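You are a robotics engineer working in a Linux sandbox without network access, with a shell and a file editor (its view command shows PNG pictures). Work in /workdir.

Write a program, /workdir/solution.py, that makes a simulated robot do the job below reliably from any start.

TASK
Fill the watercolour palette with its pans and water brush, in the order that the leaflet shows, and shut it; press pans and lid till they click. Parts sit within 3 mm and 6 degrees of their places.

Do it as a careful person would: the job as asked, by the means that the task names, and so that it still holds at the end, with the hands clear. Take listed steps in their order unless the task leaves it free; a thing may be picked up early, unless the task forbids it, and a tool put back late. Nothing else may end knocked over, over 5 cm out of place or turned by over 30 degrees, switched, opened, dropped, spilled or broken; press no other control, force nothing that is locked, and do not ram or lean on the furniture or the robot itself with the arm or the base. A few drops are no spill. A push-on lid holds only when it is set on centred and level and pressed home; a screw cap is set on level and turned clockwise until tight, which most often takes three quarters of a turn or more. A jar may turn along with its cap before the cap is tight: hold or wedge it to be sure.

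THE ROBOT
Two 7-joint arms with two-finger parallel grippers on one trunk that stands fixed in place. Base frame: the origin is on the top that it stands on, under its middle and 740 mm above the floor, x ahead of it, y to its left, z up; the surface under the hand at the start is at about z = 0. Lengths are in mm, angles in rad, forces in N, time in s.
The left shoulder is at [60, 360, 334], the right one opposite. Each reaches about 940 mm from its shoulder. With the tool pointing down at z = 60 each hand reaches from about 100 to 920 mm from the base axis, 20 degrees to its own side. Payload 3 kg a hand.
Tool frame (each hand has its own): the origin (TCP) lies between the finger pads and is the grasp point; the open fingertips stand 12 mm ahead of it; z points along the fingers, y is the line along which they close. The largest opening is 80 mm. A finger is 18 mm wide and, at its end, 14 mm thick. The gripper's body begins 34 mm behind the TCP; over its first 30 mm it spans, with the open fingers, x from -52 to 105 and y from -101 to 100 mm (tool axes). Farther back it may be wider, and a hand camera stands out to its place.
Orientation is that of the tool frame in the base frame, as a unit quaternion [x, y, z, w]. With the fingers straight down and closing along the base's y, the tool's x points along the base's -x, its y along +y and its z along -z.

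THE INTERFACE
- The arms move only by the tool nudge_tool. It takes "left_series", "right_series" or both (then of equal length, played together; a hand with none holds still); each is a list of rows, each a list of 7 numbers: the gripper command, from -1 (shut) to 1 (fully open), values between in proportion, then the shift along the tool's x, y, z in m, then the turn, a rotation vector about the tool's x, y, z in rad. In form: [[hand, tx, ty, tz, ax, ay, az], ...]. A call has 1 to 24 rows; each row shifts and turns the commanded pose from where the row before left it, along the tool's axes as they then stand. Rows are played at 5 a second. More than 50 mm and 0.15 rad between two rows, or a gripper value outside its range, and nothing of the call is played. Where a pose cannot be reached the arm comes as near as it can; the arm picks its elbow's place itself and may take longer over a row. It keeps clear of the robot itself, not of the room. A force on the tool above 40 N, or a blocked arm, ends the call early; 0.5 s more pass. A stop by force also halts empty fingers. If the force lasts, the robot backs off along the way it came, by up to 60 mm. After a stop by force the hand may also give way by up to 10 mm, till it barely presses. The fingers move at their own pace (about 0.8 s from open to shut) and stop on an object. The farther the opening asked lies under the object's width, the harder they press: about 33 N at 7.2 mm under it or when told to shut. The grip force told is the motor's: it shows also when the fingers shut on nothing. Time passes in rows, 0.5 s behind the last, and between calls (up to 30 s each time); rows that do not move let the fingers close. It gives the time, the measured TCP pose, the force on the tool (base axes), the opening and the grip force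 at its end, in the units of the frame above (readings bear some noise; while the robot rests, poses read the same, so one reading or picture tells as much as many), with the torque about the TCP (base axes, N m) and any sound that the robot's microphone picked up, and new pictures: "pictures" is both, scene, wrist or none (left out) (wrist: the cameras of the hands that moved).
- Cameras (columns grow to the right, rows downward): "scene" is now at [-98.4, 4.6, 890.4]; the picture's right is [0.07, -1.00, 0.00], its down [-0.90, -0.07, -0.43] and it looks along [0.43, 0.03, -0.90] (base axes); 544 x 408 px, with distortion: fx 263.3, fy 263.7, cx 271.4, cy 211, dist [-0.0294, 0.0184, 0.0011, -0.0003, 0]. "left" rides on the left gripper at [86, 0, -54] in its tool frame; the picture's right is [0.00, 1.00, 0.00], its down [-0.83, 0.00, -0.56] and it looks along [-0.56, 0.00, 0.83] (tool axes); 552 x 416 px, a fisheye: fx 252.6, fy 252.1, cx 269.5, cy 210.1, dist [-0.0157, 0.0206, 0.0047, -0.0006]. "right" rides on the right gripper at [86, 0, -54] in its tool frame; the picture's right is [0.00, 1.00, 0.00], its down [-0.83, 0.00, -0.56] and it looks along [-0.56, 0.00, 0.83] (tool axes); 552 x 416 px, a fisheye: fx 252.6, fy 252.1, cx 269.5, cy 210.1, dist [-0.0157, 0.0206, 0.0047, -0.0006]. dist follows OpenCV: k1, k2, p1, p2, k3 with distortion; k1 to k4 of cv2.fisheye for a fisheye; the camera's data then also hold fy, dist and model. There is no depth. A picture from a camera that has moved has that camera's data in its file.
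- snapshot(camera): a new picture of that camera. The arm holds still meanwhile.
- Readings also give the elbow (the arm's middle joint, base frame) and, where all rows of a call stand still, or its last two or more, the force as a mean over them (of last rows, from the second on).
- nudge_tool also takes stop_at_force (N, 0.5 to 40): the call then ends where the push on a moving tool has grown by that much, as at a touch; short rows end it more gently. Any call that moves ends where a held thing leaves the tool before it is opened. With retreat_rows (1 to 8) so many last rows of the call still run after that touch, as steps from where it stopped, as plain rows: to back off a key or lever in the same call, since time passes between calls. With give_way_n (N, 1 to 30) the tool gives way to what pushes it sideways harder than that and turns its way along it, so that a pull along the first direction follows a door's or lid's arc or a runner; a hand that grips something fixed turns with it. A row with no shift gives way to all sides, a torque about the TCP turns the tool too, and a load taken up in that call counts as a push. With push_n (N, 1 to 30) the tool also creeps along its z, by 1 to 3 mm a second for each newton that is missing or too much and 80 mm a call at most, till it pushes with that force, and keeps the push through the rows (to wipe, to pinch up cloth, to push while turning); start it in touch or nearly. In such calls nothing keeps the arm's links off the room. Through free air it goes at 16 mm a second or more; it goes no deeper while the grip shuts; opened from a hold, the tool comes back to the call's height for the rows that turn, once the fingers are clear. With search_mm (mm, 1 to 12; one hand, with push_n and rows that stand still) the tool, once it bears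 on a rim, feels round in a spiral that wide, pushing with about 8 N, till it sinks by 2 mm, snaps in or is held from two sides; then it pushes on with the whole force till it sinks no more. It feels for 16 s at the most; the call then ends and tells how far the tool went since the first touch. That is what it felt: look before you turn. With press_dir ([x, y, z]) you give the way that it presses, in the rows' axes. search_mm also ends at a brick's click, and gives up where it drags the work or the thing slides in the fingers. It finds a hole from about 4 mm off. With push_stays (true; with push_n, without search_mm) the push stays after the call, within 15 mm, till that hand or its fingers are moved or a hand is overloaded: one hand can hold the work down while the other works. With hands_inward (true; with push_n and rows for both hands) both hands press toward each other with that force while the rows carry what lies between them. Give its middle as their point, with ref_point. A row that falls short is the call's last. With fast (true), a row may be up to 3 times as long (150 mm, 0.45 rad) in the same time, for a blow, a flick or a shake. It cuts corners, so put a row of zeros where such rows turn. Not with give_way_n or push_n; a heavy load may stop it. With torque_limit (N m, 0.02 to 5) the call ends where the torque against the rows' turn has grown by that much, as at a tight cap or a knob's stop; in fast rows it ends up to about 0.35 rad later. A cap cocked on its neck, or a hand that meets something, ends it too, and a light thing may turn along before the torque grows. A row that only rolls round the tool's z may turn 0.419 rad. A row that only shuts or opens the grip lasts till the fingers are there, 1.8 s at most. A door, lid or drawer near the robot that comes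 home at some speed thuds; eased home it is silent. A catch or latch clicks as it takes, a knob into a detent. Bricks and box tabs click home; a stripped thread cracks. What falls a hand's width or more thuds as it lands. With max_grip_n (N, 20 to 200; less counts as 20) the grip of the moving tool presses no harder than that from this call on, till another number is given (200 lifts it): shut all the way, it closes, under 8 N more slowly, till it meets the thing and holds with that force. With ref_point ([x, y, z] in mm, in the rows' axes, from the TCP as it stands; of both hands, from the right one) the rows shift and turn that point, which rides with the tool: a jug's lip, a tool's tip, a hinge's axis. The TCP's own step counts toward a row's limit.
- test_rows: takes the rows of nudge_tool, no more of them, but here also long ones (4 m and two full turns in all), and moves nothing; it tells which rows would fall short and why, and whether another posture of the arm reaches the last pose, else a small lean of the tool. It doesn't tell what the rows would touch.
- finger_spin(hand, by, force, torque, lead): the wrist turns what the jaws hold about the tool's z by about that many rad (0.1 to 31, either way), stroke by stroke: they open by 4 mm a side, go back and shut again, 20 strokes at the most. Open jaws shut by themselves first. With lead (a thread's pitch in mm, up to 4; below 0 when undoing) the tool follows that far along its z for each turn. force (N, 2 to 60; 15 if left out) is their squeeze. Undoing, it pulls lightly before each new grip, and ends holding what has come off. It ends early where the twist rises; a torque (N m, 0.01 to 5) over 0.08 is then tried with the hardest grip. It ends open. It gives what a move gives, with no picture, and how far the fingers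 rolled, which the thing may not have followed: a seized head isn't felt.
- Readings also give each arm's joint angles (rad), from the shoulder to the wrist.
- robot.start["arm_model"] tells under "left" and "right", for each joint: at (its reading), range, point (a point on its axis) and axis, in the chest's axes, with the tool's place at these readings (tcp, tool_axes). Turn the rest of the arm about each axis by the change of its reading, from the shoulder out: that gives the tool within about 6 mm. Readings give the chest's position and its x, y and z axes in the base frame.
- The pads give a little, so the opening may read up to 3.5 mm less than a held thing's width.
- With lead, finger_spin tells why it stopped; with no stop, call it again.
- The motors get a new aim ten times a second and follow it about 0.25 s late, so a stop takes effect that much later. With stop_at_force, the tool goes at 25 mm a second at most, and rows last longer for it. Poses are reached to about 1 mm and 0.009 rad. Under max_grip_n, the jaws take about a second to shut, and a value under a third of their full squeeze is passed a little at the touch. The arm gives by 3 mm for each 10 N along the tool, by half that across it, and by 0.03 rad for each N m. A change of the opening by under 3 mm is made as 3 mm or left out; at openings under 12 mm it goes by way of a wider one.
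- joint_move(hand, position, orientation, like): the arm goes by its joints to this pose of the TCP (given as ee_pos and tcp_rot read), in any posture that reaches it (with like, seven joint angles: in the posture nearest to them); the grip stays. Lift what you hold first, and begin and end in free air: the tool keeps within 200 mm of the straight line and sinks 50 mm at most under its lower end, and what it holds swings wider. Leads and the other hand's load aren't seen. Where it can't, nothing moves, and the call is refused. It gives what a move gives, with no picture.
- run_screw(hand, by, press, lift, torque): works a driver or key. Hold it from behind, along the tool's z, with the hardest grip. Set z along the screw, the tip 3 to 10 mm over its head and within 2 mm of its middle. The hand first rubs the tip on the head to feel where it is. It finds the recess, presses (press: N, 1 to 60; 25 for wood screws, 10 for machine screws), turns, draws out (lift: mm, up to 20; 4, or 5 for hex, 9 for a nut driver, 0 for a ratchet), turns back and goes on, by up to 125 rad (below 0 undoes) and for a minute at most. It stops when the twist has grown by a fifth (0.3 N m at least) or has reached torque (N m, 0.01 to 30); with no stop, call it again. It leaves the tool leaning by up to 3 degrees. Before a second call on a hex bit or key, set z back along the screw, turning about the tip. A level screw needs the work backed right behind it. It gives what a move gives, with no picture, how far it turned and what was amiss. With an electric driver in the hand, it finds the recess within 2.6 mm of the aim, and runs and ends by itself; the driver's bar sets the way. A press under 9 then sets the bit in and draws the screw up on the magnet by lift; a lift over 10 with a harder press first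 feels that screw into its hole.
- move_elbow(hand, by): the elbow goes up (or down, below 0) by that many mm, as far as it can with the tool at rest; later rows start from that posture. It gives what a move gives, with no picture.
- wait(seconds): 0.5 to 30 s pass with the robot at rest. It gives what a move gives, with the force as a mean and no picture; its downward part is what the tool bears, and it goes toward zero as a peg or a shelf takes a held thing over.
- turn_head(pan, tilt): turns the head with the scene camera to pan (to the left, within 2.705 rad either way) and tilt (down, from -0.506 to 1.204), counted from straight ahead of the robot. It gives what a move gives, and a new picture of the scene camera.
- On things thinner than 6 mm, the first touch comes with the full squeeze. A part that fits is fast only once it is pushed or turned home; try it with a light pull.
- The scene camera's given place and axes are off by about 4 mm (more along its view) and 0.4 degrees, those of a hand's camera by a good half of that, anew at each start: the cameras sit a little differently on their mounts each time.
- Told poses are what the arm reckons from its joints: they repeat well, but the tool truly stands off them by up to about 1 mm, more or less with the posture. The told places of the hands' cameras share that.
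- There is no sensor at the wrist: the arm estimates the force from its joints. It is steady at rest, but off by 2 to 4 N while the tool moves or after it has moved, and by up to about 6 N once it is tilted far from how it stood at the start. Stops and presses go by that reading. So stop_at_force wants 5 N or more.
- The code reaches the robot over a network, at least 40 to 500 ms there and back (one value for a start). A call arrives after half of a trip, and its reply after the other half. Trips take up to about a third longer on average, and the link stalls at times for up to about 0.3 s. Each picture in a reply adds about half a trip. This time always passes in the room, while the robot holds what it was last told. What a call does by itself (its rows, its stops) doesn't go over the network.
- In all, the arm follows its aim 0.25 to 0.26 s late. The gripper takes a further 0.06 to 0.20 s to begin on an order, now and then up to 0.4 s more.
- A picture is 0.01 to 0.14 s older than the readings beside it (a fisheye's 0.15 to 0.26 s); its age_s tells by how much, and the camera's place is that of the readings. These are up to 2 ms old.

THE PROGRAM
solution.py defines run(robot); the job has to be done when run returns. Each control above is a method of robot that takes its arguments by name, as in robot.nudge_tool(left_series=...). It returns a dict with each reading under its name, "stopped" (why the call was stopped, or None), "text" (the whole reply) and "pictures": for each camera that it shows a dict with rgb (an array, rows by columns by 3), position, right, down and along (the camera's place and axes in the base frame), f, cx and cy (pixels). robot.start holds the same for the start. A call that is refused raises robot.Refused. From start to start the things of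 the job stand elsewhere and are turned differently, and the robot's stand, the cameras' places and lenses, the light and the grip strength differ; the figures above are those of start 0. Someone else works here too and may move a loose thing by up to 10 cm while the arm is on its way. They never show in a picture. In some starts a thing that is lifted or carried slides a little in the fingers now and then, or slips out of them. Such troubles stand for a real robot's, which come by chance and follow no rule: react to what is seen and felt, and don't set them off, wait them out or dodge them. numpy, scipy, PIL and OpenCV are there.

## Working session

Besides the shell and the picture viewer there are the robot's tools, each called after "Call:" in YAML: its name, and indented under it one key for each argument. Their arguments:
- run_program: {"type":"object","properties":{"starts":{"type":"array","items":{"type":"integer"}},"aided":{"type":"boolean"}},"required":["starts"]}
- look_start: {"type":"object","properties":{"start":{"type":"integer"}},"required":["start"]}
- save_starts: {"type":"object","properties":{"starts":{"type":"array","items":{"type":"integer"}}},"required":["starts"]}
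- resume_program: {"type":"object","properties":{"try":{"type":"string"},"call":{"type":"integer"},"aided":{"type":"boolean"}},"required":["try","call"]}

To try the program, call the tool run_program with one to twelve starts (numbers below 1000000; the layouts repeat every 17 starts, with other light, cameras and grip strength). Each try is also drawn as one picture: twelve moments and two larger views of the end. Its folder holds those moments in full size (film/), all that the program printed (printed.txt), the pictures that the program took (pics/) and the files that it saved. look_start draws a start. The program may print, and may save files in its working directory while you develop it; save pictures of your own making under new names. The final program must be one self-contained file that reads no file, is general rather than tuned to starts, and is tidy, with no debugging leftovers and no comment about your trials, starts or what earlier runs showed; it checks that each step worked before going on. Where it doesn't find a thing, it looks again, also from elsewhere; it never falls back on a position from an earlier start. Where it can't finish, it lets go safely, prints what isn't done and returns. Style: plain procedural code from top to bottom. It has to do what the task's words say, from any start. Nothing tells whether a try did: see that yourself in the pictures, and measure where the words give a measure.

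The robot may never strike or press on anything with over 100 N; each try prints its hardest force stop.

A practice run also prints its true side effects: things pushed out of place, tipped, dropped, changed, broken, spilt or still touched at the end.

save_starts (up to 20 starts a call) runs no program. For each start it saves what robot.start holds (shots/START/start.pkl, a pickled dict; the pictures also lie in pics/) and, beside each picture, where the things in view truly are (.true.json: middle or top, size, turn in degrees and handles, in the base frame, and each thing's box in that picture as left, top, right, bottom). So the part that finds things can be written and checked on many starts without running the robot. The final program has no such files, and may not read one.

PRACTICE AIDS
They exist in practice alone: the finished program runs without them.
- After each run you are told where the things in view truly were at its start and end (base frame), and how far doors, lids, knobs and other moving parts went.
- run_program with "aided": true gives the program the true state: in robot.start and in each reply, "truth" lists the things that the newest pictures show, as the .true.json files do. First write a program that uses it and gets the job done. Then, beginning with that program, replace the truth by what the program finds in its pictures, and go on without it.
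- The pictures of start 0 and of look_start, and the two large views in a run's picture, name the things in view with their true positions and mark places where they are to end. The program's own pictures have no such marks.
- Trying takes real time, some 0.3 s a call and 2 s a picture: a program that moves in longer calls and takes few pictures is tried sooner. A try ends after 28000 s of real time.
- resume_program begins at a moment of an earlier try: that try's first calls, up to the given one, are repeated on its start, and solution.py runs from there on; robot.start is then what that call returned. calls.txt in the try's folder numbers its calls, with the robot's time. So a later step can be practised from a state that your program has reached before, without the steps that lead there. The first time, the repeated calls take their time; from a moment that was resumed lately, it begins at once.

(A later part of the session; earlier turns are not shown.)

```bash
cd /workdir/dev; cat parts/40_find.py parts/50_move.py
```

```text
# ---------------------------------------------------------------- finding things

def hue_mask(rgb, hue, within, least):
    c = chroma(rgb)
    return (np.abs(wrap(np.angle(c) - hue)) < within) & (np.abs(c) > least)


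def leaflet_frame(x, yaw, lean, y=200.0):
    """The leaflet's face: x runs up it from its foot and z stands out towards the robot."""
    return frame((x, y, 0), turn([0, 0, yaw]) @ turn([0, lean - np.pi / 2, 0]))


def before_leaflet(leaflet, points):
    return (points - leaflet[:3, 3]) @ leaflet[:3, 2]


def find_leaflet(views):
    """The upright plane on which the print agrees best between the pictures."""
    prints = []
    for view in views:
        v, u = np.mgrid[:view['rgb'].shape[0]:4, :view['rgb'].shape[1]:4]
        free = visible(view, view['eye'] + 300 * sight_lines(view, np.c_[u.ravel(), v.ravel()]), margin=4.0)
        free = cv2.resize(free.reshape(u.shape).astype(np.float32), view['rgb'].shape[1::-1])
        light = np.log(view['rgb'] + 15)
        prints.append((cv2.GaussianBlur(light, (0, 0), 1.5) - cv2.GaussianBlur(light, (0, 0), 7)) * free[..., None])

    def disagreement(plane, step):
        grid = plane_grid(leaflet_frame(*plane), np.arange(25, 220, step), np.arange(-420, 480, step))
        seen = np.array([sample(image, project(view, grid)).ravel() for view, image in zip(views, prints)])
        products = seen @ seen.T
        return 1 - (products.sum() / np.trace(products) - 1) / (len(views) - 1)

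    best = min(product(np.arange(380, 680, 10.0), (-0.16, -0.08, 0, 0.08, 0.16), (0.45,)),
               key=lambda plane: disagreement(plane, 8.0))
    simplex = np.array(best) + np.vstack([np.zeros(3), np.diag([6, 0.04, 0.08])])
    result = minimize(disagreement, best, args=(4.0,), method='Nelder-Mead',
                      options=dict(initial_simplex=simplex, xatol=0.1, fatol=1e-4, maxfev=120))
    return leaflet_frame(*result.x) if result.fun < 0.8 else None


def read_leaflet(view, leaflet):
    """From the leaflet's view from above: the hues in the order of the wells, and whether the brush's barrel
    lies at the first well's end. None unless this picture shows the whole of that view."""
    rgb, seen = rectify(view, plane_grid(leaflet, np.arange(280, 10, -1.0), np.arange(500, -450, -1.0)))
    colours = chroma(rgb)
    inked = cv2.morphologyEx(((np.abs(colours) > 0.2) & seen).astype(np.uint8), cv2.MORPH_CLOSE, np.ones((3, 3)))
    for outline in cv2.findContours(inked, cv2.RETR_EXTERNAL, cv2.CHAIN_APPROX_SIMPLE)[0]:
        u, v, w, h = cv2.boundingRect(outline)
        if not (w > 80 and 0.85 < w / h * PALETTE[0] / PALETTE[1] < 1.15 and cv2.contourArea(outline) > 0.83 * w * h
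                and seen[max(v - 2, 0):v + h + 2, max(u - 2, 0):u + w + 2].all()):
            continue
        panel = cv2.resize(rgb[v:v + h, u:u + w], (int(PALETTE[1]), int(PALETTE[0])))
        for picture in (panel, panel[::-1, ::-1]):

            def patch(x, y, rows, columns):
                row, column = int(PALETTE[0] / 2 - x), int(PALETTE[1] / 2 - y)
                return chroma(picture[row - rows:row + rows, column - columns:column + columns].mean(axis=(0, 1)))

            swatches = np.array([patch(WELL_X, y, 7, 4) for y in WELL_YS])
            apart = np.abs(np.angle(swatches[:, None] / swatches)) + np.eye(len(swatches))
            if np.abs(swatches).min() > 0.25 and apart.min() > 0.17:
                return np.angle(swatches), abs(patch(TROUGH_X, 60, 3, 15)) > abs(patch(TROUGH_X, -60, 3, 15))
    return None


def in_work_area(job, points):
    near_board = job.board is None or box_distance(points, job.board, BOARD) < 130
    return (before_leaflet(job.leaflet, points) > 0) & near_board


def search_shape(job, views, z, feature, parts, turns, count=1):
    """Where a pattern of rectangles (x, y, size, value) matches a feature of the things at height z."""
    xs, ys = np.arange(-40, 720, 2.0), np.arange(-320, 820, 2.0)
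    grid = plane_grid(frame((0, 0, z)), xs, ys)
    total, weight = np.zeros(grid.shape[:2]), np.full(grid.shape[:2], 1e-3)
    for view in views:
        rgb, seen = rectify(view, grid)
        near = seen * (300 / np.linalg.norm(grid - view['eye'], axis=2)) ** 3
        total, weight = total + feature(rgb, seen) * near, weight + near
    half = int(max(np.hypot(abs(x) + size[0] / 2, abs(y) + size[1] / 2) for x, y, size, _ in parts) / 2) + 1
    image = np.pad((total / weight * in_work_area(job, grid)).astype(np.float32), half)
    a, b = np.meshgrid(*[2.0 * np.arange(-half, half + 1)] * 2, indexing='ij')
    found = []
    for yaw in turns:
        pattern = np.zeros(a.shape, np.float32)
        for x, y, size, value in parts:
            pattern[(np.abs(a * np.cos(yaw) + b * np.sin(yaw) - x) < size[0] / 2)
                    & (np.abs(b * np.cos(yaw) - a * np.sin(yaw) - y) < size[1] / 2)] = value
        pattern[pattern < 0] *= pattern[pattern > 0].sum() / -pattern[pattern < 0].sum()
        match = cv2.matchTemplate(image, pattern / pattern[pattern > 0].sum(), cv2.TM_CCORR)
        i, j = np.unravel_index(match.argmax(), match.shape)
        found.append((match[i, j], xs[i], ys[j], yaw))
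    return sorted(found, reverse=True)[:count]


def find_board(job, views):
    def dark(rgb, seen):
        return rgb.max(axis=2) < 0.7 * np.percentile(rgb.max(axis=2)[seen], 80)

    match, x, y, yaw = search_shape(job, views, BOARD[2], dark, [(0, 0, BOARD[:2] + 40, -1), (0, 0, BOARD[:2], 1)],
                                    np.radians(np.arange(-90, 90, 3)))[0]
    if match < 0.3:
        return None
    return fit_outline(views, level(x, y, BOARD[2] / 2, yaw), lambda eye: rectangle(BOARD / 2 - UP, -GREY, 8.0),
                       [8, 8, 0.1, 0.001, 0.001, 0.05], (10, 5, 3))[0]


def palette_guesses(job, views):
    parts = [(0, 0, PALETTE[:2] + 12, -1), (0, 0, PALETTE[:2] - 3, 1), (TROUGH_X, 0, TROUGH, -1)]
    parts += [(WELL_X, y, WELL, -1) for y in WELL_YS]
    found = search_shape(job, views, 15, lambda rgb, seen: hue_mask(rgb, 0.74, 0.2, 0.35), parts,
                         np.radians(np.arange(-180, 180, 4)), 4)
    return [level(x, y, BOARD[2] + PALETTE[2] / 2, yaw) for _, x, y, yaw in found]


def lid_guesses(job, views):
    def slate(rgb, seen):
        c = chroma(cv2.GaussianBlur(rgb, (0, 0), 1)) * np.exp(2.5j)
        return np.clip(c.real - np.abs(c.imag), 0, 0.25) * 4

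    found = search_shape(job, views, 20, slate, [(0, 0, LID[:2] + 26, -1), (0, 0, LID[:2] + 2, 1)],
                         np.radians(np.arange(-90, 90, 4)), 3)
    return [level(x, y, z, yaw) for _, x, y, yaw in found for z in (16, 26)]


def brush_guesses(job, views):
    barrel = BRUSH[1] / 2 - COLLAR[1]
    return [level(x, y, z, yaw + half) @ frame((0, -COLLAR[1] - barrel / 2, 0)) for z in (12, 24, 31)
            for _, x, y, yaw in search_shape(job, views, z + 1, lambda rgb, seen: hue_mask(rgb, -3.0, 0.3, 0.3),
                                             [(0, 0, (30, barrel + 20), -1), (0, 0, (12, barrel), 1)],
                                             np.radians(np.arange(-90, 90, 3)))
            for half in (0, np.pi)]


def paint_points(frames, points):
    return np.einsum('nij,kj->nki', frames[:, :3, :3], points) + frames[:, None, :3, 3]


def paint_area(view, frames):
    """How many pixels the paint of pans in these frames would fill."""
    ray = view['eye'] - frames[:, :3, 3] - PAINT[2] * frames[:, :3, 2]
    distance = np.linalg.norm(ray, axis=1)
    facing = (ray * frames[:, :3, 2]).sum(axis=1) / distance
    seen = visible(view, paint_points(frames, corners(2 * PAINT)[1::2])).all(axis=1)
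    return 4 * PAINT[0] * PAINT[1] * facing * (view['f'] / distance) ** 2 * (seen & (facing > 0.15))


def paint_match(views, masks, frames):
    """For each frame of a pan: the share of its paint and of the paint's surround that the masks cover, and
    on how many pixels that was seen."""
    frames = np.array(frames)
    inside = paint_points(frames, np.array(list(product((-0.8, -0.4, 0, 0.4, 0.8), (-0.65, 0, 0.65), (1,)))) * PAINT)
    around = paint_points(frames, rectangle(PAINT + [2.5, 2.5, 0], GREY, 6.0)[:, :3])
    areas = np.array([paint_area(view, frames) for view in views])
    weights = np.sqrt(areas) / (np.sqrt(areas).sum(axis=0) + 1e-6)
    covered = [sum(w * sample(mask, project(view, points)).mean(axis=1) for view, mask, w in zip(views, masks, weights))
               for points in (inside, around)]
    return covered[0], covered[1], areas.sum(axis=0)


def paint_masks(views, hue):
    return [hue_mask(view['rgb'], hue, 0.2, 0.3).astype(np.float32) for view in views]


def floors(job, spot, margin=0.0):
    """The heights at which a pan could stand within the margin of a spot."""
    heights = [0.0]
    for T, size, depths in ((job.board, BOARD, (0,)), (job.places.get('lid'), LID, (0,)),
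                            (job.places['palette'], PALETTE, (0, 3.5) + (-8,) * bool(job.done))):
        outside = np.inf if T is None else box_distance(spot, T, [*size[:2], 200])
        if outside < margin:
            heights = heights * bool(outside > -margin) + [T[2, 3] + size[2] / 2 - depth for depth in depths]
    return heights


def pan_guesses(job, views, hue):
    """Frames of a pan, upright, on its side or leaning, that would explain patches of this hue."""
    masks, yaws = paint_masks(views, hue), np.radians(np.arange(0, 360, 15))
    stances = [[turn([0, 0, yaw]) @ turn(tip) for yaw in yaws for tip in tips]
               for tips in ([[0, 0, 0]], [[np.pi / 2, 0, 0], [0, np.pi / 2, 0]], [[0.45, 0, 0], [0, 0.3, 0]])]
    guesses = []
    for view, mask in zip(views, masks):
        _, _, stats, middles = cv2.connectedComponentsWithStats(mask.astype(np.uint8), connectivity=4)
        for pixels, middle in zip(stats[1:, cv2.CC_STAT_AREA], middles[1:]):
            if pixels < 25:
                continue
            spot = on_height(view, middle, 17)
            full = 4 * PAINT[0] * PAINT[1] * (view['f'] / np.linalg.norm(spot - view['eye'])) ** 2
            if not (0.12 * full < pixels < 1.8 * full and in_work_area(job, spot)[0] and visible(view, spot)[0]):
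                continue
            for rarity, turns in enumerate(stances):
                frames = [frame(place - PAINT[2] * R[:, 2], R) for floor in floors(job, spot[0], 20) for R in turns
                          for place in on_height(view, middle, floor + np.abs(R[2]) @ PAN / 2 + PAINT[2] * R[2, 2])]
                inside, around, seen = paint_match(views, masks, frames)
                merit = (inside - around) * np.minimum(seen / 300, 1) ** 0.25 - 0.05 * rarity
                guesses.append((merit.max(), frames[merit.argmax()]))
    return [T for merit, T in sorted(guesses, key=lambda guess: -guess[0])[:6] if merit > 0.4]


def foot(pan):
    points = apply(pan, corners(PAN))
    return points[points[:, 2] < points[:, 2].min() + 0.1].mean(axis=0)


def along_sight(T, eye, rise):
    """A frame moved along the line of sight till it lies so much higher."""
    return frame(T[:3, 3] + (eye - T[:3, 3]) * rise / (eye[2] - T[2, 3]), T[:3, :3])


def propped(job, pan, name):
    """Whether there is something beside a leaning pan that it could lean on."""
    return any(T[2, 3] + size[2] / 2 > foot(pan)[2] + 2 and box_distance(apply(pan, corners(PAN)), T, size).min() < 8
               for T, size in obstacles(job, name))


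def fit_pan(job, views, name, guess):
    """The best of the ways in which a pan near the guess could rest: on a face, or leaning on something."""
    hue, axis = job.hues[name], np.abs(guess[2, :3]).argmax()
    masks = paint_masks(views, hue)

    def fit(start, spread, reaches):
        return fit_outline(views, start, lambda eye: pan_edges(eye, hue, guess[2, :3]), spread, reaches)[:2]

    free = fit(guess, [5, 5, 2.5, 0.25, 0.25, 0.3], (3, 2, 1, 1))[0]
    eye = max(views, key=lambda view: paint_area(view, free[None])[0])['eye']
    flat = frame(free[:3, 3], turn(-tilt_to(free[:3, axis] * np.sign(free[2, axis]))) @ free[:3, :3])
    fits = [(guess, 0.0)]
    for start, spread in ((flat, [3, 3, 0.2, 0.003, 0.003, 0.2]), (free, [3, 3, 0.7, 0.1, 0.1, 0.2])):
        for floor in floors(job, foot(start), 5):
            T, share = fit(along_sight(start, eye, floor - foot(start)[2]), spread, (2.5, 1.5, 1, 1))
            (inside,), (around,), (pixels,) = paint_match(views, masks, [T])
            merit = max((inside - around) * (0.6 + 0.4 * share), 0.6 * share * (inside > 0.8)) * (pixels > 60)
            if T[2, 2] < 0.5 and all(angle_between(view['eye'] - T[:3, 3], T[:3, 2]) > 1.0 for view in views):
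                merit = max(merit, 0.6 * share)
            rarity = 0.03 * (T[2, 2] < 0.5) + 0.08 * (start is free) + 0.06 * (abs(floor - foot(guess)[2]) > 2)
            if floor in floors(job, foot(T), 2) and (start is flat or propped(job, T, name)):
                fits.append((T, merit - rarity))
    return max(fits, key=lambda fit: fit[1])


def fit_palette(job, views, guess):
    filled, brush = [job.hues[name] for name in PANS if name in job.done], 'brush' in job.done
    blockers = [(views[-1]['tool'] @ job.grip, SIZES[job.held])] if job.held else []
    blockers += [(guess @ frame(HOMES[name] - UP), SIZES[name]) for name in job.done]
    T, share, hits = fit_outline(views, level(*guess[:2, 3], BOARD[2] + PALETTE[2] / 2, heading(guess)),
                                 lambda eye: palette_edges(eye, filled, brush), [6, 6, 2, 0.004, 0.004, 0.1],
                                 (4, 2, 1, 1), blockers=blockers)
    return T, (share - 0.15) * (hits > 35)


def fit_thing(job, views, name, guess):
    """The frame of a thing that lies near the guess, and how well the pictures bear it out, from 0 to 1.
    The lid and the brush keep the height and slope of the guess unless they clearly lie otherwise."""
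    if name == 'palette':
        return fit_palette(job, views, guess)
    if name in PANS:
        return fit_pan(job, views, name, guess)
    model, faint, roll = (lid_edges, 0.025, 1) if name == 'lid' else (brush_edges, 0.06, 0.01)
    kept, freed = (fit_outline(views, guess, model, [6, 6, z, tilt, tilt * roll, 0.1], (6, 4, 2, 1.2, 1.2), faint,
                               axes=guess[:3, :3]) for z, tilt in ((0.5, 0.003), (5, 0.15)))
    T, share, hits = freed if freed[1] > kept[1] + 0.15 else kept
    return T, share * (hits > 25)


def find_thing(job, views, name):
    """The frame of a thing that may lie anywhere in the pictures, or None."""
    if name in PANS:
        guesses, least = pan_guesses(job, views, job.hues[name]), 0.65
    else:
        guesses, least = {'palette': palette_guesses, 'lid': lid_guesses, 'brush': brush_guesses}[name](job, views), 0.4
    T, merit = max((fit_thing(job, views, name, guess) for guess in guesses), key=lambda fit: fit[1], default=(None, 0))
    return T if merit > least else None


def bright_patch(light, size):
    """(contrast, row, column, yaw) of the patch of this size that is most clearly brighter than all its sides."""
    found = []
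    for yaw in np.radians(np.arange(0, 180, 10)):
        R, steps = turn([0, 0, yaw])[:2, :2], []
        for axis, sign in product((0, 1), (1, -1)):
            out, run = sign * R[:, axis], R[:, 1 - axis] * (size[1 - axis] / 2 - 3)
            steps.append(sum(s * np.roll(light, -np.rint(out * (size[axis] / 2 - 2 * s) + k * run).astype(int), (0, 1))
                             for k in (-1, 0, 1) for s in (1, -1)))
        contrast = np.nan_to_num(np.min(steps, axis=0))
        found.append((contrast.max(), *np.unravel_index(contrast.argmax(), contrast.shape), yaw))
    return max(found)


def find_bare_pan(job, views, name):
    """The frame of a pan in the last picture that turns its paint away from all of them, or None."""
    view, xs, fits = views[-1], np.arange(-220, 221.0), []
    v, u = np.mgrid[:view['rgb'].shape[0], :view['rgb'].shape[1]]
    ground = on_height(view, np.c_[u.ravel(), v.ravel()], 3)
    free = visible(view, ground, [(T, size + 4) for T, size in obstacles(job, name)[:-1]]) & in_work_area(job, ground)
    free &= np.linalg.norm(ground - view['eye'], axis=1) < 340
    light = np.where(free.reshape(u.shape), np.log(view['rgb'].min(axis=2) + 10), np.nan).astype(np.float32)
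    for floor, tip in product((0, BOARD[2]), ([np.pi, 0, 0], [np.pi / 2, 0, 0], [0, np.pi / 2, 0])):
        size = np.abs(turn(tip)) @ PAN
        grid = plane_grid(frame((*view['eye'][:2], floor + size[2])), xs, xs)
        _, row, column, yaw = bright_patch(cv2.GaussianBlur(sample(light, project(view, grid)), (3, 3), 1), 0.97 * size)
        for half in (0, np.pi):
            guess = frame(grid[row, column] - size[2] / 2 * UP, turn([0, 0, yaw + half]) @ turn(tip))
            T, merit = fit_pan(job, [view], name, guess)
            fits.append((T, merit - sum(paint_area(other, T[None])[0] for other in views) / 500))
    T, merit = max(fits, key=lambda fit: fit[1])
    print('   bare', round(merit, 2), brief(T))  # dev
    return T if merit > 0.45 else None


def refit(job, views, name):
    """Updates a thing's place, and tells whether it still lay where it was last seen."""
    before = job.places[name]
    T, merit = (None, 0) if before is None else fit_thing(job, views, name, before)
    found = find_thing(job, views, name) if merit < (0.65 if name in PANS else 0.4) else None
    job.places[name] = T = found if found is not None or merit < 0.4 else T
    print('   refit', name, round(merit, 2), found is not None, brief(T))  # dev
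    return T is not None and before is not None and np.linalg.norm(T[:3, 3] - before[:3, 3]) < 12


def fit_grip(job, view, height=None):
    """Updates where the held thing sits in the fingers. Its pitch changes only if the picture leaves no doubt.
    One picture tells little of a pan's height: unless that is given, a pan that shows much lower has slid down."""
    name, tool = job.held, view['tool']
    before = tool @ job.grip
    if name in PANS:
        model, spread, faint = lambda eye: held_pan_edges(eye, job.hues[name]), [0.05, 4, 0.1, 0.005, 0.001, 0.001], 0.05
    elif name == 'lid':
        model, spread, faint = lid_edges, [0.3, 6, 0.6, 0.01, 0.004, 0.02], 0.025
    else:
        model, spread, faint = brush_edges, [0.3, 6, 1.5, 0.05, 0.001, 0.02], 0.06
    fits = [(fit_outline([view], before @ frame((0, shift, 0), turn([pitch, 0, 0])), model, spread, (3, 2, 1, 1), faint,
                         axes=before[:3, :3], margin=0.0), 0.02 * abs(shift) + 0.2 * (pitch != 0) + 0.2 * abs(pitch))
            for shift, pitch in product((0, -5, 5), (0, -0.05, 0.05, -0.12, 0.12, -0.25, 0.25, -0.45, 0.45))]
    T, share, hits = max(fits, key=lambda fit: fit[0][1] - fit[1])[0]
    nearer, ray = (T[:3, 3] - before[:3, 3]) @ tool[:3, 0], view['eye'] - T[:3, 3]
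    if height is not None:
        T = along_sight(T, view['eye'], height - T[2, 3])
    elif name in PANS and nearer > 1.3:
        T = along_sight(T, view['eye'], -nearer * ray[2] / (ray @ tool[:3, 0]))
    print('   grip', name, round(share, 2), hits, brief(np.linalg.inv(tool @ job.grip) @ T))  # dev
    if share < 0.5 or hits < 20:
        raise RuntimeError(f'{name} does not show where it was gripped')
    job.grip = np.linalg.inv(tool) @ T


# ---------------------------------------------------------------- moving the arms

def tool_frame(pose):
    return frame(pose[:3], turn([pose[3], pose[4], 0]) @ turn([0, 0, pose[5]]) @ DOWN)


def middle_yaw(arm, place):
    return np.arctan2(place[1] - arm.side * SHOULDER[1], place[0] - SHOULDER[0]) + arm.yaw


def pose_for(arm, tool):
    tilt = tilt_to(-tool[:3, 2])
    yaw = heading(turn(-tilt) @ tool[:3, :3] @ DOWN)
    return np.r_[tool[:3, 3], tilt[:2], wrap(yaw, middle_yaw(arm, apply(tool, -HAND_LENGTH * UP)))]


def lifted(pose, height):
    return pose + [0, 0, height, 0, 0, 0]


def backed(pose, distance):
    return pose - np.r_[tool_frame(pose)[:3, 2] * distance, 0, 0, 0]


def strain(arm, tool):
    """0 where the arm reaches a tool frame with ease, 1 at the limits of its joints and infinite beyond them."""
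    wrist = apply(tool, -HAND_LENGTH * UP)
    span = wrist - SHOULDER * [1, arm.side, 1]
    ahead = span @ tool[:3, 2]
    aside = np.sqrt(span @ span - ahead ** 2) - WRIST_OFFSET
    stretch = np.hypot(ahead, aside)
    margin = min(stretch - 230, 712 - stretch)
    if margin >= 0:
        bend = np.arctan2(aside, ahead) - np.arccos((FOREARM ** 2 + stretch ** 2 - UPPER_ARM ** 2) / (2 * FOREARM * stretch))
        margin = min(margin, 100 * (bend + 0.2), 60 * (2.75 - abs(pose_for(arm, tool)[5] - middle_yaw(arm, wrist))))
    return max(0.0, 1 - margin / 30) ** 2 if margin >= 0 else np.inf


@lru_cache
def hand_points(opening):
    points = []
    for (low, high), step in zip(hand_boxes(opening), (7, 7, 9, 9, 12, 40, 12, 40, 12)):
        points += product(*[np.linspace(a, b, 2 + int((b - a) / step)) for a, b in zip(low[:2], high[:2])],
                          (low[2], high[2] - 10, high[2]))
    return np.array(points)


def loaded_points(job):
    """Points on the hand and on what it holds, in the tool's frame."""
    if not job.held:
        return hand_points(round(job.opening))
    return np.vstack([hand_points(round(width(job))), apply(job.grip, corners(SIZES[job.held]))])


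def room(job, tool, points, boxes=()):
    """How far points of the tool stay from the table, the leaflet, the arms' feet and the boxes."""
    points = apply(tool, points)
    gaps = [points[:, 2].min() + 1.5,
            np.hypot(points[:, 0] - SHOULDER[0], np.abs(points[:, 1]) - SHOULDER[1]).min() - FOOT_RADIUS]
    if job.leaflet is not None:
        gaps.append(before_leaflet(job.leaflet, points).min() - 6)
    low = points[points[:, 2] < 60]
    return min(gaps + [box_distance(low, T, size).min() for T, size in boxes if len(low)])


def raised(pose, points, height=TRAVEL_HEIGHT):
    return lifted(pose, max(0, height - apply(tool_frame(pose), points)[:, 2].min()))


def measured(job):
    """The tool's frame by the last reading, shifted to agree with the camera's place at the last picture."""
    hand = job.arm.hand
    return frame(job.reading[hand + '_ee_pos'] + job.drift, Rotation.from_quat(job.reading[hand + '_tcp_rot']).as_matrix())


def width(job):
    return job.reading[job.arm.hand + '_gripper_width']


def poses_along(start, way, step, angle):
    poses = [start]
    for goal in way:
        change = goal - poses[-1]
        count = int(max(np.linalg.norm(change[:3]) / step, np.linalg.norm(change[3:]) / angle)) + 1
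        poses += list(np.linspace(poses[-1], goal, count + 1)[1:])
    return poses


def rows_along(job, way, step, angle):
    frames = [tool_frame(pose) for pose in poses_along(job.pose, way, step, angle)]
    changes = [np.linalg.inv(a) @ b for a, b in zip(frames, frames[1:])]
    return np.array([[2 * job.opening / OPEN - 1, *T[:3, 3] / 1000, *Rotation.from_matrix(T[:3, :3]).as_rotvec()]
                     for T in changes]).tolist()


def move(job, way, **options):
    """Plays the way and notes a click. Raises if the arm was stopped, fell short or lost what it held."""
    rows = rows_along(job, way, 30 if job.held else 45, 0.12)
    for first in range(0, len(rows), 24):
        job.reading = job.robot.nudge_tool(**{job.arm.hand + '_series': rows[first:first + 24]}, **options)
        job.clicked |= 'snap' in job.reading['text']
        stop = job.reading['stopped'] or 'the arm fell short' * ('out of reach' in job.reading['text'])
        if job.held and ('left the tool' in stop or width(job) < 0.7 * SIZES[job.held].min()):
            job.held, stop = None, 'it slipped out of the fingers'
        if stop:
            job.pose = pose_for(job.arm, measured(job))
            raise RuntimeError(stop)
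    job.pose = way[-1]


def aim(job, pose, **options):
    """Moves to a pose nearby, making up for how far the hand stands off its last order."""
    move(job, [job.pose + pose - pose_for(job.arm, measured(job))], **options)


def set_fingers(job, opening):
    job.opening = opening
    move(job, [job.pose])


def route(job, goal, then=()):
    """A way to the goal that passes over all things, straight or by the arm's lane, along which the arm can
    go and then go on. None if there is none."""
    points, arm = loaded_points(job), job.arm
    ends = [raised(job.pose, points), raised(goal, points)]
    lane = []
    for pose in ends:
        place = (arm.lane[0], np.clip(pose[1], *arm.lane[1:]), pose[2])
        yaw = np.clip(pose[5], middle_yaw(arm, place) - 2.6, middle_yaw(arm, place) + 2.6)
        lane.append(raised(np.array([*place, 0, 0, yaw]), points))
    for way in (ends, [ends[0], *lane, ends[1]]):
        tools = [tool_frame(pose) for pose in poses_along(way[0], way[1:], 20, 0.15)]
        least = min(0, room(job, tools[0], points))
        if all(room(job, T, points) >= least and apply(T, points)[:, 2].min() > TRAVEL_HEIGHT - 6 for T in tools):
            with suppress(job.robot.Refused):
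                rows = rows_along(job, [*way, goal, *then], 300, 0.8)
                if 'fall short' not in job.robot.test_rows(**{arm.hand + '_series': rows})['text']:
                    return [*way, goal]
    return None


def travel(job, goal):
    way = route(job, goal)
    if way is None:
        raise RuntimeError('there is no clear way for the arm')
    move(job, way)


def take_over(job, arm):
    job.arm = arm
    job.pose = pose_for(arm, measured(job))


def photograph(job):
    hand = job.arm.hand
    view = develop(job.robot.snapshot(camera=hand)['pictures'][hand], width(job))
    job.drift = view['tool'][:3, 3] - job.reading[hand + '_ee_pos']
    return view


def look(job):
    """A picture from the working hand, with the camera where it truly sits."""
    view = photograph(job)
    job.view = moved_view(view, frame(view['tool'][:3, :3] @ job.mounts[job.arm.hand]))
    return job.view


def calibrate(job):
    """Measures how the camera sits on the hand, against one background after another till the fingers show well."""
    start = job.pose
    for tilt, yaw in product((0, -0.3, 0.3), (0, -0.4, 0.4)):
        move(job, [start + [0, 0, 0, 0, tilt, yaw]])
        error = mount_error(photograph(job))
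        if error is not None:
            break
    job.mounts[job.arm.hand] = np.zeros(3) if error is None else error
    print('mount', job.arm.hand, error, tilt, yaw)  # dev


def use_arm(job, arm):
    """Brings this arm in with its elbow well up, and parks the other one."""
    if job.arm is not arm:
        job.opening = OPEN
        travel(job, PARK[job.arm.hand])
        take_over(job, arm)
    if job.reading[arm.hand + '_elbow'][2] < 420:
        job.reading = job.robot.move_elbow(hand=arm.hand, by=150)
    if arm.hand not in job.mounts:
        calibrate(job)
```

```bash
cd /workdir/dev; cat parts/60_plan.py
```

```text
# ---------------------------------------------------------------- choosing grips and places

def obstacles(job, *but):
    """Frames and sizes of all that lies about, but for the named things."""
    boxes = [(T, SIZES[name]) for name, T in job.places.items() if T is not None and name not in but]
    if 'palette' not in but and job.places['palette'] is not None:
        boxes += [(job.places['palette'] @ frame(HOMES[name]), SIZES[name]) for name in job.done]
    return boxes + job.rests + [(job.board, BOARD - 3 * UP)]


def grips(name, T):
    """Ways to take a thing, as (cost, tool frame, opening, grip). A lean above 0 lifts the camera."""
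    R = T[:3, :3]
    upright = np.abs(R[2]).argmax() if name in PANS else 2
    up = R[:, upright] * np.sign(R[2, upright])
    if name in PANS:
        axes = [axis for axis in (0, 1) if axis != upright]
        options = product(axes, (0, 0.35, -0.35, 0.7, -0.7), (0,), (0,), (-0.8, -0.6, *LEANS, 1.1, 1.3),
                          ((1, 15), (4, 15), (1, 9), (4, 9), (-1.5, 9)))
    elif name == 'lid':
        options = product((0,), (0,), (0, 15, -15, 30, -30), (0,), LEANS[:7], ((1, 20), (1, 12)))
    else:
        options = product((0,), (0,), (0, 10, -10, 20, -20, 56, -56), (0, 0.17, -0.17, 0.3, -0.3), LEANS[:7],
                          ((3.5, 18), (3.5, 10)))
    for (axis, skew, shift, roll, lean, (depth, slack)), sign in product(options, (1, -1)):
        rolled = turn(R[:, 1] * roll)
        closing, above = rolled @ turn(up * skew) @ R[:, axis] * sign, rolled @ up
        along = turn(closing * lean) @ -above
        place = (T[:3, 3] + R[:, 1] * shift + above * (12 * np.cos(lean) + 9 * abs(np.sin(lean)) - depth)
                 + 2 * np.sign(lean) * np.cross(closing, above))
        tool = frame(place, np.c_[np.cross(closing, along), closing, along])
        cost = (2 * abs(skew) + abs(shift) / 60 + abs(roll) + max(lean, -1.6 * lean) + angle_between(along, -UP)
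                + 0.4 * (slack < 15) - 0.05 * depth)
        opening = min(OPEN, np.abs(closing @ rolled @ R) @ SIZES[name] + slack)
        yield cost, tool, round(opening), np.linalg.inv(tool) @ frame(T[:3, 3], rolled @ R)


def lies_level(job, name):
    return name == 'brush' or job.places[name][2, 2] > 0.997


def fits_well(grip):
    """Whether a pan is held by its ends, near its middle, and so that the fingers stay off the palette."""
    tool = np.linalg.inv(grip)
    tips = tool[2, 3] + 12 * tool[2, 2] - 9 * abs(tool[2, 0])
    return abs(tool[0, 1]) > 0.99 and tool[2, 0] > -0.08 and tool[2, 2] < -0.65 and -2.5 < tips < 3.5 and abs(tool[1, 3]) < 7


def seats(job, name):
    """The frames, in the palette's, in which a thing is at home, with their cost."""
    if name == 'brush':
        return [(2 * abs(roll), frame(HOMES[name], turn([0, 0, 0 if job.barrel_first else np.pi]) @ turn([0, roll, 0])))
                for roll in (0, 0.15, -0.15, 0.3, -0.3)]
    return [(0, frame(HOMES[name], turn([0, 0, yaw]))) for yaw in (0, np.pi)]


def home_pose(job, arm, name, grip, seat):
    """The pose that sets the held thing home; the brush is let go with the fingers just above the pans."""
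    pose = pose_for(arm, job.places['palette'] @ seat @ np.linalg.inv(grip))
    return raised(pose, hand_points(18), job.places['palette'][2, 3] + 13.3) if name == 'brush' else pose


def ways_home(job, arm, name, grip):
    """(cost, pose, seat) for taking a thing home in this grip, best first. A pan is seen best with the hand
    leaning and the camera over the empty wells."""
    ways = []
    for cost, seat in seats(job, name) if name not in PANS or fits_well(grip) else ():
        if strain(arm, job.places['palette'] @ seat @ np.linalg.inv(grip)) < 0.55:
            pose = home_pose(job, arm, name, grip, seat)
            tool = tool_frame(pose)
            gap = room(job, tool, hand_points(round(min(OPEN, SIZES[name][0] + 8))), obstacles(job, name, 'palette'))
            if name in PANS:
                cost += 4 * abs(tool[2, 0] - 0.5) + 2 * (tool[:3, 0] @ job.places['palette'][:3, 1] > 0)
            if gap > 1.5:
                ways.append((cost + 2 * strain(arm, tool) + 1 / gap, pose, seat))
    return sorted(ways, key=lambda way: way[0])


def best_ways_home(job, name):
    """(cost, arm, pose) for taking a thing home in the best grips that there are."""
    ways = [(cost + way[0] + 0.5 * (arm is LEFT), arm, way[1])
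            for cost, _, _, grip in sorted(grips(name, np.eye(4)), key=lambda option: option[0])
            if grip[1, 0] > 0.9 for arm in (RIGHT, LEFT) for way in ways_home(job, arm, name, grip)]
    return sorted(ways, key=lambda way: way[0])[:12]


def rest_leans(grip):
    """(cost, lean) for setting a thing down so that it comes to lie upright or, failing that, on its side."""
    leans = []
    for lean in LEANS:
        tip = angle_between(DOWN @ turn([0, lean, 0]) @ grip[:3, 2], UP)
        if tip < 0.72 or abs(tip - np.pi / 2) < 0.37:
            leans.append((2.3 + 0.5 * abs(lean) + (2 * tip if tip < 0.72 else 5 + 6 * abs(tip - np.pi / 2)), lean))
    return leans


def free_spots(job, name):
    """(cost, place) for spots on the board where a thing can lie in line with the palette, clear of the rest,
    and be taken home from."""
    outline = np.array(list(product((-0.5, 0, 0.5), np.linspace(-0.5, 0.5, 9), (0,)))) * SIZES[name]
    boxes, ways, home = obstacles(job, name), best_ways_home(job, name), apply(job.places['palette'], HOMES[name])
    for x, y in product(np.arange(-80, 70, 20), np.arange(-200, 201, 20)):
        spot = apply(job.board, (x, y, (BOARD[2] + SIZES[name][2]) / 2))
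        points = apply(level(*spot, heading(job.places['palette'])), outline)
        gap = min(box_distance(points, T, size).min() for T, size in boxes[:-1])
        if gap > 15 and box_distance(points, job.board, [*BOARD[:2], 100]).max() < -8:
            tools = ((cost, arm, frame(spot - home + UP) @ tool_frame(pose)) for cost, arm, pose in ways)
            onward = next((cost + strain(arm, tool) for cost, arm, tool in tools if strain(arm, tool) < 0.7
                           and room(job, tool, hand_points(round(SIZES[name][0] + 15)), boxes) > 3), 20)
            yield onward + max(0, 2 - gap / 25) + np.linalg.norm(spot - home) / 500, spot


def ways_down(job):
    """Poses for setting the held thing down where it can be taken afresh, best first; last, where it came from."""
    name, arm, points, palette, ways = job.held, job.arm, loaded_points(job), job.places['palette'], []
    spots = list(free_spots(job, name)) if name != 'brush' and palette is not None else []
    for (onward, spot), (cost, lean), quarter in product(spots, sorted(rest_leans(job.grip))[:4], range(4)):
        R = turn([0, 0, heading(palette) + quarter * np.pi / 2]) @ DOWN @ turn([0, lean, 0])
        tool = frame(np.r_[(spot - R @ job.grip[:3, 3])[:2], BOARD[2] + 1 - (points @ R[2]).min()], R)
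        crosswise = abs((R @ job.grip[:3, 0]) @ palette[:3, 1])
        if (name in PANS or crosswise < 0.2) and strain(arm, tool) < np.inf:
            pose = pose_for(arm, tool)
            ways.append((cost + onward + strain(arm, tool) + 0.5 * crosswise + 0.03 * abs(pose[5] - job.pose[5]), pose))
    boxes, opened = obstacles(job, name), hand_points(round(min(OPEN, width(job) + 9)))
    poses = (pose for _, pose in sorted(ways, key=lambda way: way[0]) if room(job, tool_frame(pose), opened, boxes) > 2)
    return [*islice(poses, 25), lifted(pose_for(arm, job.source @ np.linalg.inv(job.grip)), 0.5)]


def pick_plans(job, name):
    """(cost, arm, pose, opening, grip, home pose or None) for the best ways to take a thing. Only what lies
    level is taken straight home."""
    options, afresh = [], min((way[0] for way in best_ways_home(job, name)), default=0) + job.regrips
    for cost, tool, opening, grip in grips(name, job.places[name]):
        down = afresh + min(rest_leans(grip), default=(np.inf,))[0] if name != 'brush' else np.inf
        for arm in (RIGHT, LEFT):
            total = cost + strain(arm, tool) + 0.5 * (arm is LEFT) + 0.4 * (arm is not job.arm)
            if total < np.inf and strain(arm, tool @ frame((0, 0, -65))) < np.inf:
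                ways = ways_home(job, arm, name, grip) if lies_level(job, name) else []
                onward, home = min([(down, None)] + [way[:2] for way in ways], key=lambda way: way[0])
                total += onward + 0.5 * sum(angle_between(tool[:3, 1], other) < 0.2 for other in job.tried)
                options += [(total, arm, tool, opening, grip, home)] * bool(total < np.inf)
    boxes, plans = obstacles(job, name), []
    for cost, arm, tool, opening, grip, home in sorted(options, key=lambda option: option[0]):
        if len(plans) < 60 and room(job, tool, hand_points(opening), boxes) > 2:
            gap = min(room(job, tool @ frame((0, 0, -back)), hand_points(opening), boxes) for back in (10, 25, 65))
            plans += [(cost, arm, pose_for(arm, tool), opening, grip, home)] * bool(gap > 2)
    return plans


def hindrance(job, name):
    """The lid or a pan that leaves the fingers no room at this thing or at its home. None if there is none."""
    for other in [None] + [other for other in ('lid', *PANS) if other != name and job.places.get(other) is not None]:
        without = SimpleNamespace(**dict(vars(job), places={**job.places, other: None}))
        if best_ways_home(without, name) and pick_plans(without, name):
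            return other
    return None
```

```bash
cd /workdir/dev; cat parts/70_steps.py
```

```text
# ---------------------------------------------------------------- looking round

def missing(job):
    return [name for name, T in job.places.items() if T is None]


def survey(job):
    """Looks over the table and at the leaflet from above the near edge, and finds what shows from there."""
    use_arm(job, RIGHT)
    job.opening, views = OPEN, []
    for y in (0, 170, 340):
        travel(job, np.array([300.0, y, 220, 0, 0, 0]))
        views.append(look(job))
    if job.hues is None:
        job.leaflet, job.hues, job.barrel_first = study_leaflet(job, views)
        job.board = find_board(job, views)
    if job.board is None:
        raise RuntimeError('the board was not found')
    for name in job.places:
        refit(job, views, name)
    return views


def study_leaflet(job, views):
    """Faces the leaflet from one place after another till two pictures agree on what it asks for."""
    views = list(views)
    for (x, tilt), y in product(((350, -0.5), (380, -0.35)), (130, 30, -60, 210, 290, -130)):
        travel(job, np.array([x, y, 180, 0, tilt, 0]))
        views.append(look(job))
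        leaflet = find_leaflet(views[:3] + views[3:][-1:])
        readings = [read_leaflet(view, leaflet) for view in views] if leaflet is not None else []
        readings = [reading for reading in readings if reading is not None]
        for (hues, barrel), (other_hues, other_barrel) in zip(readings, readings[1:]):
            if barrel == other_barrel and np.abs(wrap(hues - other_hues)).max() < 0.12:
                print('leaflet', len(views), brief(leaflet), np.degrees(hues).round(), barrel)  # dev
                return find_leaflet(views), dict(zip(PANS, hues + wrap(other_hues - hues) / 2)), barrel
    raise RuntimeError('the leaflet could not be read')


def search(job, wanted, near=None):
    """Surveys the table, then goes to where the camera sees most of the places and sides not seen yet, first of
    all near the given spot, till the wanted things show."""
    views, frames, weights = survey(job), [], []
    for x, y in product(np.arange(-180, 181, 40), np.arange(-280, 281, 40)):
        outside = np.array([abs(x), abs(y)]) - BOARD[:2] / 2
        frames.append(job.board @ frame((x, y, 9)))
        weights.append(1 if outside.max() < 30 else 0.2)
        for yaw in np.arange(4) * np.pi / 2:
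            frames.append(job.board @ frame((x, y, 9), turn([0, 0, yaw]) @ turn([0, np.pi / 2, 0])))
            fell_off = 0 < outside.max() < 30 and (outside > 0) * np.sign([x, y]) @ [np.cos(yaw), np.sin(yaw)] > 0.5
            weights.append(2 if fell_off else 0.1 * (outside.max() < 30))
    frames, weights = np.array(frames), np.array(weights)
    if near is not None:
        weights *= 1 + 30 * np.exp(-((frames[:, :2, 3] - near) ** 2).sum(axis=1) / 70 ** 2)
    for view in views:
        weights[paint_area(view, frames) > 150] *= 0.05
    lookouts = []
    for x, y, yaw in product(np.arange(-200, 161, 60), np.arange(-300, 301, 75), np.arange(8) * np.pi / 4):
        tool = frame(apply(job.board, (x, y, 125)), turn([0, 0, yaw]) @ DOWN)
        if room(job, tool, hand_points(OPEN)) > 15:
            view = dict(moved_view(job.view, tool @ np.linalg.inv(job.view['tool'])), tool=tool, opening=OPEN)
            lookouts += [(arm, tool, paint_area(view, frames) > 150) for arm in (RIGHT, LEFT) if strain(arm, tool) < 0.3]
    for _ in range(30):
        if not set(wanted) & set(missing(job)):
            return
        gains = [weights[seen].sum() * (1 if arm is job.arm else 0.6) for arm, _, seen in lookouts]
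        arm, tool, seen = lookouts.pop(int(np.argmax(gains)))
        use_arm(job, arm)
        job.opening = OPEN
        way = route(job, pose_for(arm, tool))
        print('lookout', arm.hand, np.round(pose_for(arm, tool), 1), round(max(gains), 1), way is not None)  # dev
        if way is not None:
            move(job, way)
            weights[seen] *= 0.15
            views.append(look(job))
            for name in missing(job):
                refit(job, views[-1:], name)
            for name in [name for name in missing(job) if name in PANS and name in wanted][:1]:
                job.places[name] = find_bare_pan(job, views, name)


# ---------------------------------------------------------------- handling things

def approach(job, name):
    """Chooses arm and grip, and brings the open hand over the thing. Returns the grip."""
    plans = pick_plans(job, name)
    for arm in {plan[1].hand: plan[1] for plan in plans}.values():
        use_arm(job, arm)
        for cost, _, pose, opening, grip, home in islice((plan for plan in plans if plan[1] is arm), 20):
            job.opening = opening
            if route(job, backed(pose, 65), [pose]) and (home is None or can_reach_home(job, home)):
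                print('plan', name, arm.hand, round(cost, 2), np.round(pose, 2), opening, None if home is None else np.round(home, 2))  # dev
                if name == 'lid' and home is not None:
                    travel(job, lifted(home, 30))
                    if not refit(job, [look(job)], 'palette'):
                        raise RuntimeError('the palette has been moved')
                job.tried.append(tool_frame(pose)[:3, 1])
                travel(job, backed(pose, 65))
                return grip
    raise RuntimeError(f'there is no way to take {name}')


def can_reach_home(job, pose):
    """Whether the arm reaches a pose at the palette, with some room to spare towards its feet."""
    return route(job, lifted(pose, 30), [pose, pose - [2.5, 0, 0, 0, 0, 0]]) is not None


def pick_up(job, name):
    """Takes a thing and lifts it. False if it no longer lay as it had been seen, and nothing was touched."""
    grip, views = approach(job, name), []
    roll = np.linalg.inv(job.places[name]) @ tool_frame(job.pose) @ frame((0, 0, 65)) @ grip
    for back in (25, 0):
        views.append(look(job))
        if not refit(job, views, name):
            return False
        tool = job.places[name] @ roll @ np.linalg.inv(grip)
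        pose = pose_for(job.arm, tool)
        if (np.abs(pose[3:] - job.pose[3:]).max() > 0.3 or strain(job.arm, tool) == np.inf
                or room(job, tool, hand_points(job.opening), obstacles(job, name)) < 0.5):
            return False
        aim(job, backed(pose, back), **({} if back else {'stop_at_force': 12}))
    set_fingers(job, 0)
    if width(job) < 0.7 * SIZES[name].min():
        raise RuntimeError(f'the fingers missed {name}')
    job.held, job.source, job.clicked = name, job.places[name] @ roll, False
    job.grip = np.linalg.inv(measured(job)) @ job.source
    job.grip[1, 3] = 0
    squared = abs(grip[1, 0]) > 0.99 and abs(width(job) + 1 - SIZES[name][0]) < 1.5
    if squared:
        job.grip[:3, :3] = turn(np.cross(job.grip[:3, 0] * np.sign(job.grip[1, 0]), [0, 1, 0])) @ job.grip[:3, :3]
    job.sure = name == 'brush' or squared and lies_level(job, name)
    print('   held', name, width(job), job.sure, brief(np.linalg.inv(job.grip)))  # dev
    job.places[name] = None
    lift_hand(job)
    return True


def lift_hand(job, height=TRAVEL_HEIGHT):
    move(job, [lifted(job.pose, 8), raised(lifted(job.pose, 8), loaded_points(job), height)])


def let_go(job, slack=9):
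    """Opens the fingers a little where they are, and lifts the hand clear."""
    job.held = None
    set_fingers(job, min(OPEN, width(job) + slack))
    lift_hand(job, TRAVEL_HEIGHT + 15)


def put_down(job):
    """Sets the held thing down where it can be taken afresh."""
    name = job.held
    for pose in ways_down(job):
        way = route(job, raised(pose, loaded_points(job)), [pose])
        if way is not None:
            print('down', name, np.round(pose, 2))  # dev
            move(job, way)
            move(job, [lifted(pose, 9)], stop_at_force=15)
            with suppress(RuntimeError):
                aim(job, pose, stop_at_force=8)
            T = measured(job) @ job.grip
            let_go(job)
            axis = 2 if T[2, 2] > 0.7 else np.abs(T[2, :3]).argmax()
            job.places[name] = frame(T[:3, 3], turn(-tilt_to(T[:3, axis] * np.sign(T[2, axis]))) @ T[:3, :3])
            refit(job, [look(job)], name)
            return
    raise RuntimeError(f'there is no place to set {name} down')


def watch(job):
    """Measures the palette and the held thing in one picture."""
    view = look(job)
    fit_grip(job, view)
    if job.held != 'lid' and not refit(job, [view], 'palette'):
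        raise RuntimeError('the palette has been moved')


def press(job):
    """Pushes down, a third harder each time, till something clicks or the force is firm; then eases off."""
    with suppress(RuntimeError):
        for _ in range(12):
            if job.clicked or job.reading[job.arm.hand + '_force'][2] > 28:
                break
            move(job, [lifted(job.pose, -max(1.2, (measured(job)[2, 3] - job.pose[2]) / 3))])
            print('   press', job.reading[job.arm.hand + '_ee_pos'], job.reading[job.arm.hand + '_force'], job.clicked)  # dev
        move(job, [lifted(job.pose, 0.7 * (measured(job)[2, 3] - job.pose[2]))])


def sink_in(job, seat):
    """Lowers a pan or the lid, and feels about till it sinks past the rim."""
    name = job.held
    rim = 4.0 if name in PANS else 7.0
    offsets = [(0, 0, 0)] * (2 if name in PANS else 1) + [(0, 1, 0), (0, -1, 0), (0.8, 0, 0), (-0.8, 0, 0)]
    offsets += [(0, 0, 0.012), (0, 0, -0.012), (0, 2, 0), (0, -2, 0), *product((1.1, -1.1), (1.1, -1.1), (0,))]
    for x, y, yaw in offsets:
        pose = home_pose(job, job.arm, name, job.grip, seat @ level(x, y, 0, yaw))
        for gap in (rim + 3.5, rim + 1.8, rim - 3.3):
            aim(job, lifted(pose, gap))
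        gap = measured(job)[2, 3] - pose[2]
        print('   sink', (x, y, yaw), np.round(pose_for(job.arm, measured(job)) - pose, 3), job.reading[job.arm.hand + '_force'])  # dev
        if job.clicked or gap < rim - 1.5:
            return
        if name in PANS:
            view = look(job)
            refit(job, [view], 'palette')
            fit_grip(job, view, job.places['palette'][2, 3] + HOMES[name][2] + rim)
        move(job, [lifted(job.pose, gap - rim + 9)])
        if name in PANS and not fits_well(job.grip):
            break
    raise RuntimeError(f'{name} did not sink into its place')


def take_home(job):
    """Carries the held thing to the palette and leaves it there. False if this grip or arm won't do."""
    name = job.held
    if not (job.sure and ways_home(job, job.arm, name, job.grip)):
        return False
    fit_grip(job, look(job))
    for _, pose, seat in ways_home(job, job.arm, name, job.grip):
        way = route(job, raised(pose, loaded_points(job)), [pose])
        if way is not None:
            break
    else:
        return False
    move(job, way)
    for gap in {'brush': (12, 2, 0), 'lid': (21, 11)}.get(name, (10, 7)):
        watch(job)
        if name in PANS and not fits_well(job.grip):
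            return False
        aim(job, lifted(home_pose(job, job.arm, name, job.grip, seat), gap), stop_at_force=15)
    if name != 'brush':
        sink_in(job, seat)
        press(job)
    let_go(job, 7 if name == 'brush' else 9)
    job.places[name] = job.places['palette'] @ level(*HOMES[name], heading(seat))
    return True


def lies_home(job, name):
    T = np.linalg.inv(job.places['palette'] @ frame(HOMES[name])) @ job.places[name]
    along = T[0, 0] * (1 if job.barrel_first else -1) if name == 'brush' else abs(T[0, 0])
    return np.abs(T[:2, 3]).max() < 3 and abs(T[2, 3]) < 4 and along > 0.997 and T[2, 2] > 0.99


def settle(job, name):
    """Looks whether a thing lies in its place and, unless it has clicked there, presses on it with the fingertips.
    True if it clicks or already lies as deep as it goes."""
    for _, arm, pose in sorted(best_ways_home(job, name), key=lambda way: way[1] is not job.arm):
        use_arm(job, arm)
        if can_reach_home(job, pose):
            break
    else:
        raise RuntimeError(f'the hand cannot reach the place of {name}')
    job.opening = OPEN
    travel(job, lifted(pose, 35))
    views = [look(job)]
    if not ((name == 'lid' or refit(job, views, 'palette')) and refit(job, views, name) and lies_home(job, name)):
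        return False
    print('   sits', name, brief(np.linalg.inv(job.places['palette'] @ frame(HOMES[name])) @ job.places[name]))  # dev
    if job.clicked or name == 'brush':
        return True
    fingers = hand_points(0) @ tool_frame(pose)[:3, :3].T
    tips = fingers[fingers[:, 2] < fingers[:, 2].min() + 0.5].mean(axis=0)
    pose[:3] = apply(job.places['palette'], HOMES[name] + SIZES[name] * UP / 2) - tips
    set_fingers(job, 0)
    for gap in (9, -1.5):
        aim(job, lifted(pose, gap))
    gap = measured(job)[2, 3] - pose[2]
    print('   fingertips', gap)  # dev
    if gap < 2.8:
        press(job)
    lift_hand(job)
    return job.clicked or abs(gap) < 1


def recover(job):
    """After a mishap: sets down what the hand still holds, unless that has clicked home, and lifts the hand."""
    with suppress(RuntimeError):
        if job.held and not job.clicked:
            lift_hand(job)
            put_down(job)
    with suppress(RuntimeError):
        let_go(job)


def bring_home(job, name):
    """Takes one thing to its place, by way of the board where it needs another grip or arm."""
    job.tried, job.regrips, job.clicked, unsettled = [], 0, False, False
    for _ in range(24):
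        thing = name
        try:
            if {name, 'palette'} & set(missing(job)):
                search(job, [name, 'palette'], job.pose[:2])
            if {name, 'palette'} & set(missing(job)):
                break
            if lies_home(job, name) and not unsettled:
                unsettled = not settle(job, name)
                if unsettled:
                    continue
                del job.places[name]
                job.done.append(name)
                print('DONE', name, job.reading['t'])  # dev
                return
            thing, unsettled = hindrance(job, name) or name, False
            if pick_up(job, thing) and (thing != name or not take_home(job)):
                put_down(job)
                job.tried, job.regrips = [], job.regrips + 1
        except RuntimeError as trouble:
            print(f'{thing}: {trouble}; looking again')
            recover(job)
            job.places[thing] = job.places[name] = None
    raise RuntimeError(f'{name} could not be brought home')


# ---------------------------------------------------------------- the job

def run(robot):
    job = SimpleNamespace(robot=robot, reading=robot.start, arm=RIGHT, opening=OPEN, mounts={}, drift=np.zeros(3),
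                          clicked=False, leaflet=None, board=None, hues=None, rests=[], held=None, done=[],
                          places=dict.fromkeys(['palette', 'lid', 'brush', *PANS]))
    try:
        take_over(job, RIGHT)
        move(job, [np.r_[350, job.pose[1:]]])
        job.reading = robot.joint_move(hand='left', position=PARK['left'][:3].tolist(), orientation=[0, 1, 0, 0],
                                       like=PARK_JOINTS)
        search(job, list(job.places))
        if job.places['brush'] is not None:
            job.rests = [(job.places['brush'] @ frame((0, y, -9.5)), REST) for y in (REST_Y, -REST_Y)]
        for name in ORDER:
            bring_home(job, name)
    except (RuntimeError, robot.Refused) as trouble:
        print(f'Stopped: {trouble}')
    with suppress(RuntimeError, robot.Refused):
        if job.held:
            recover(job)
        lift_hand(job, 2 * TRAVEL_HEIGHT)
    left = [name for name in ORDER if name not in job.done]
    print('Not done: ' + ', '.join(left) if left else 'The palette is filled and shut.')
```

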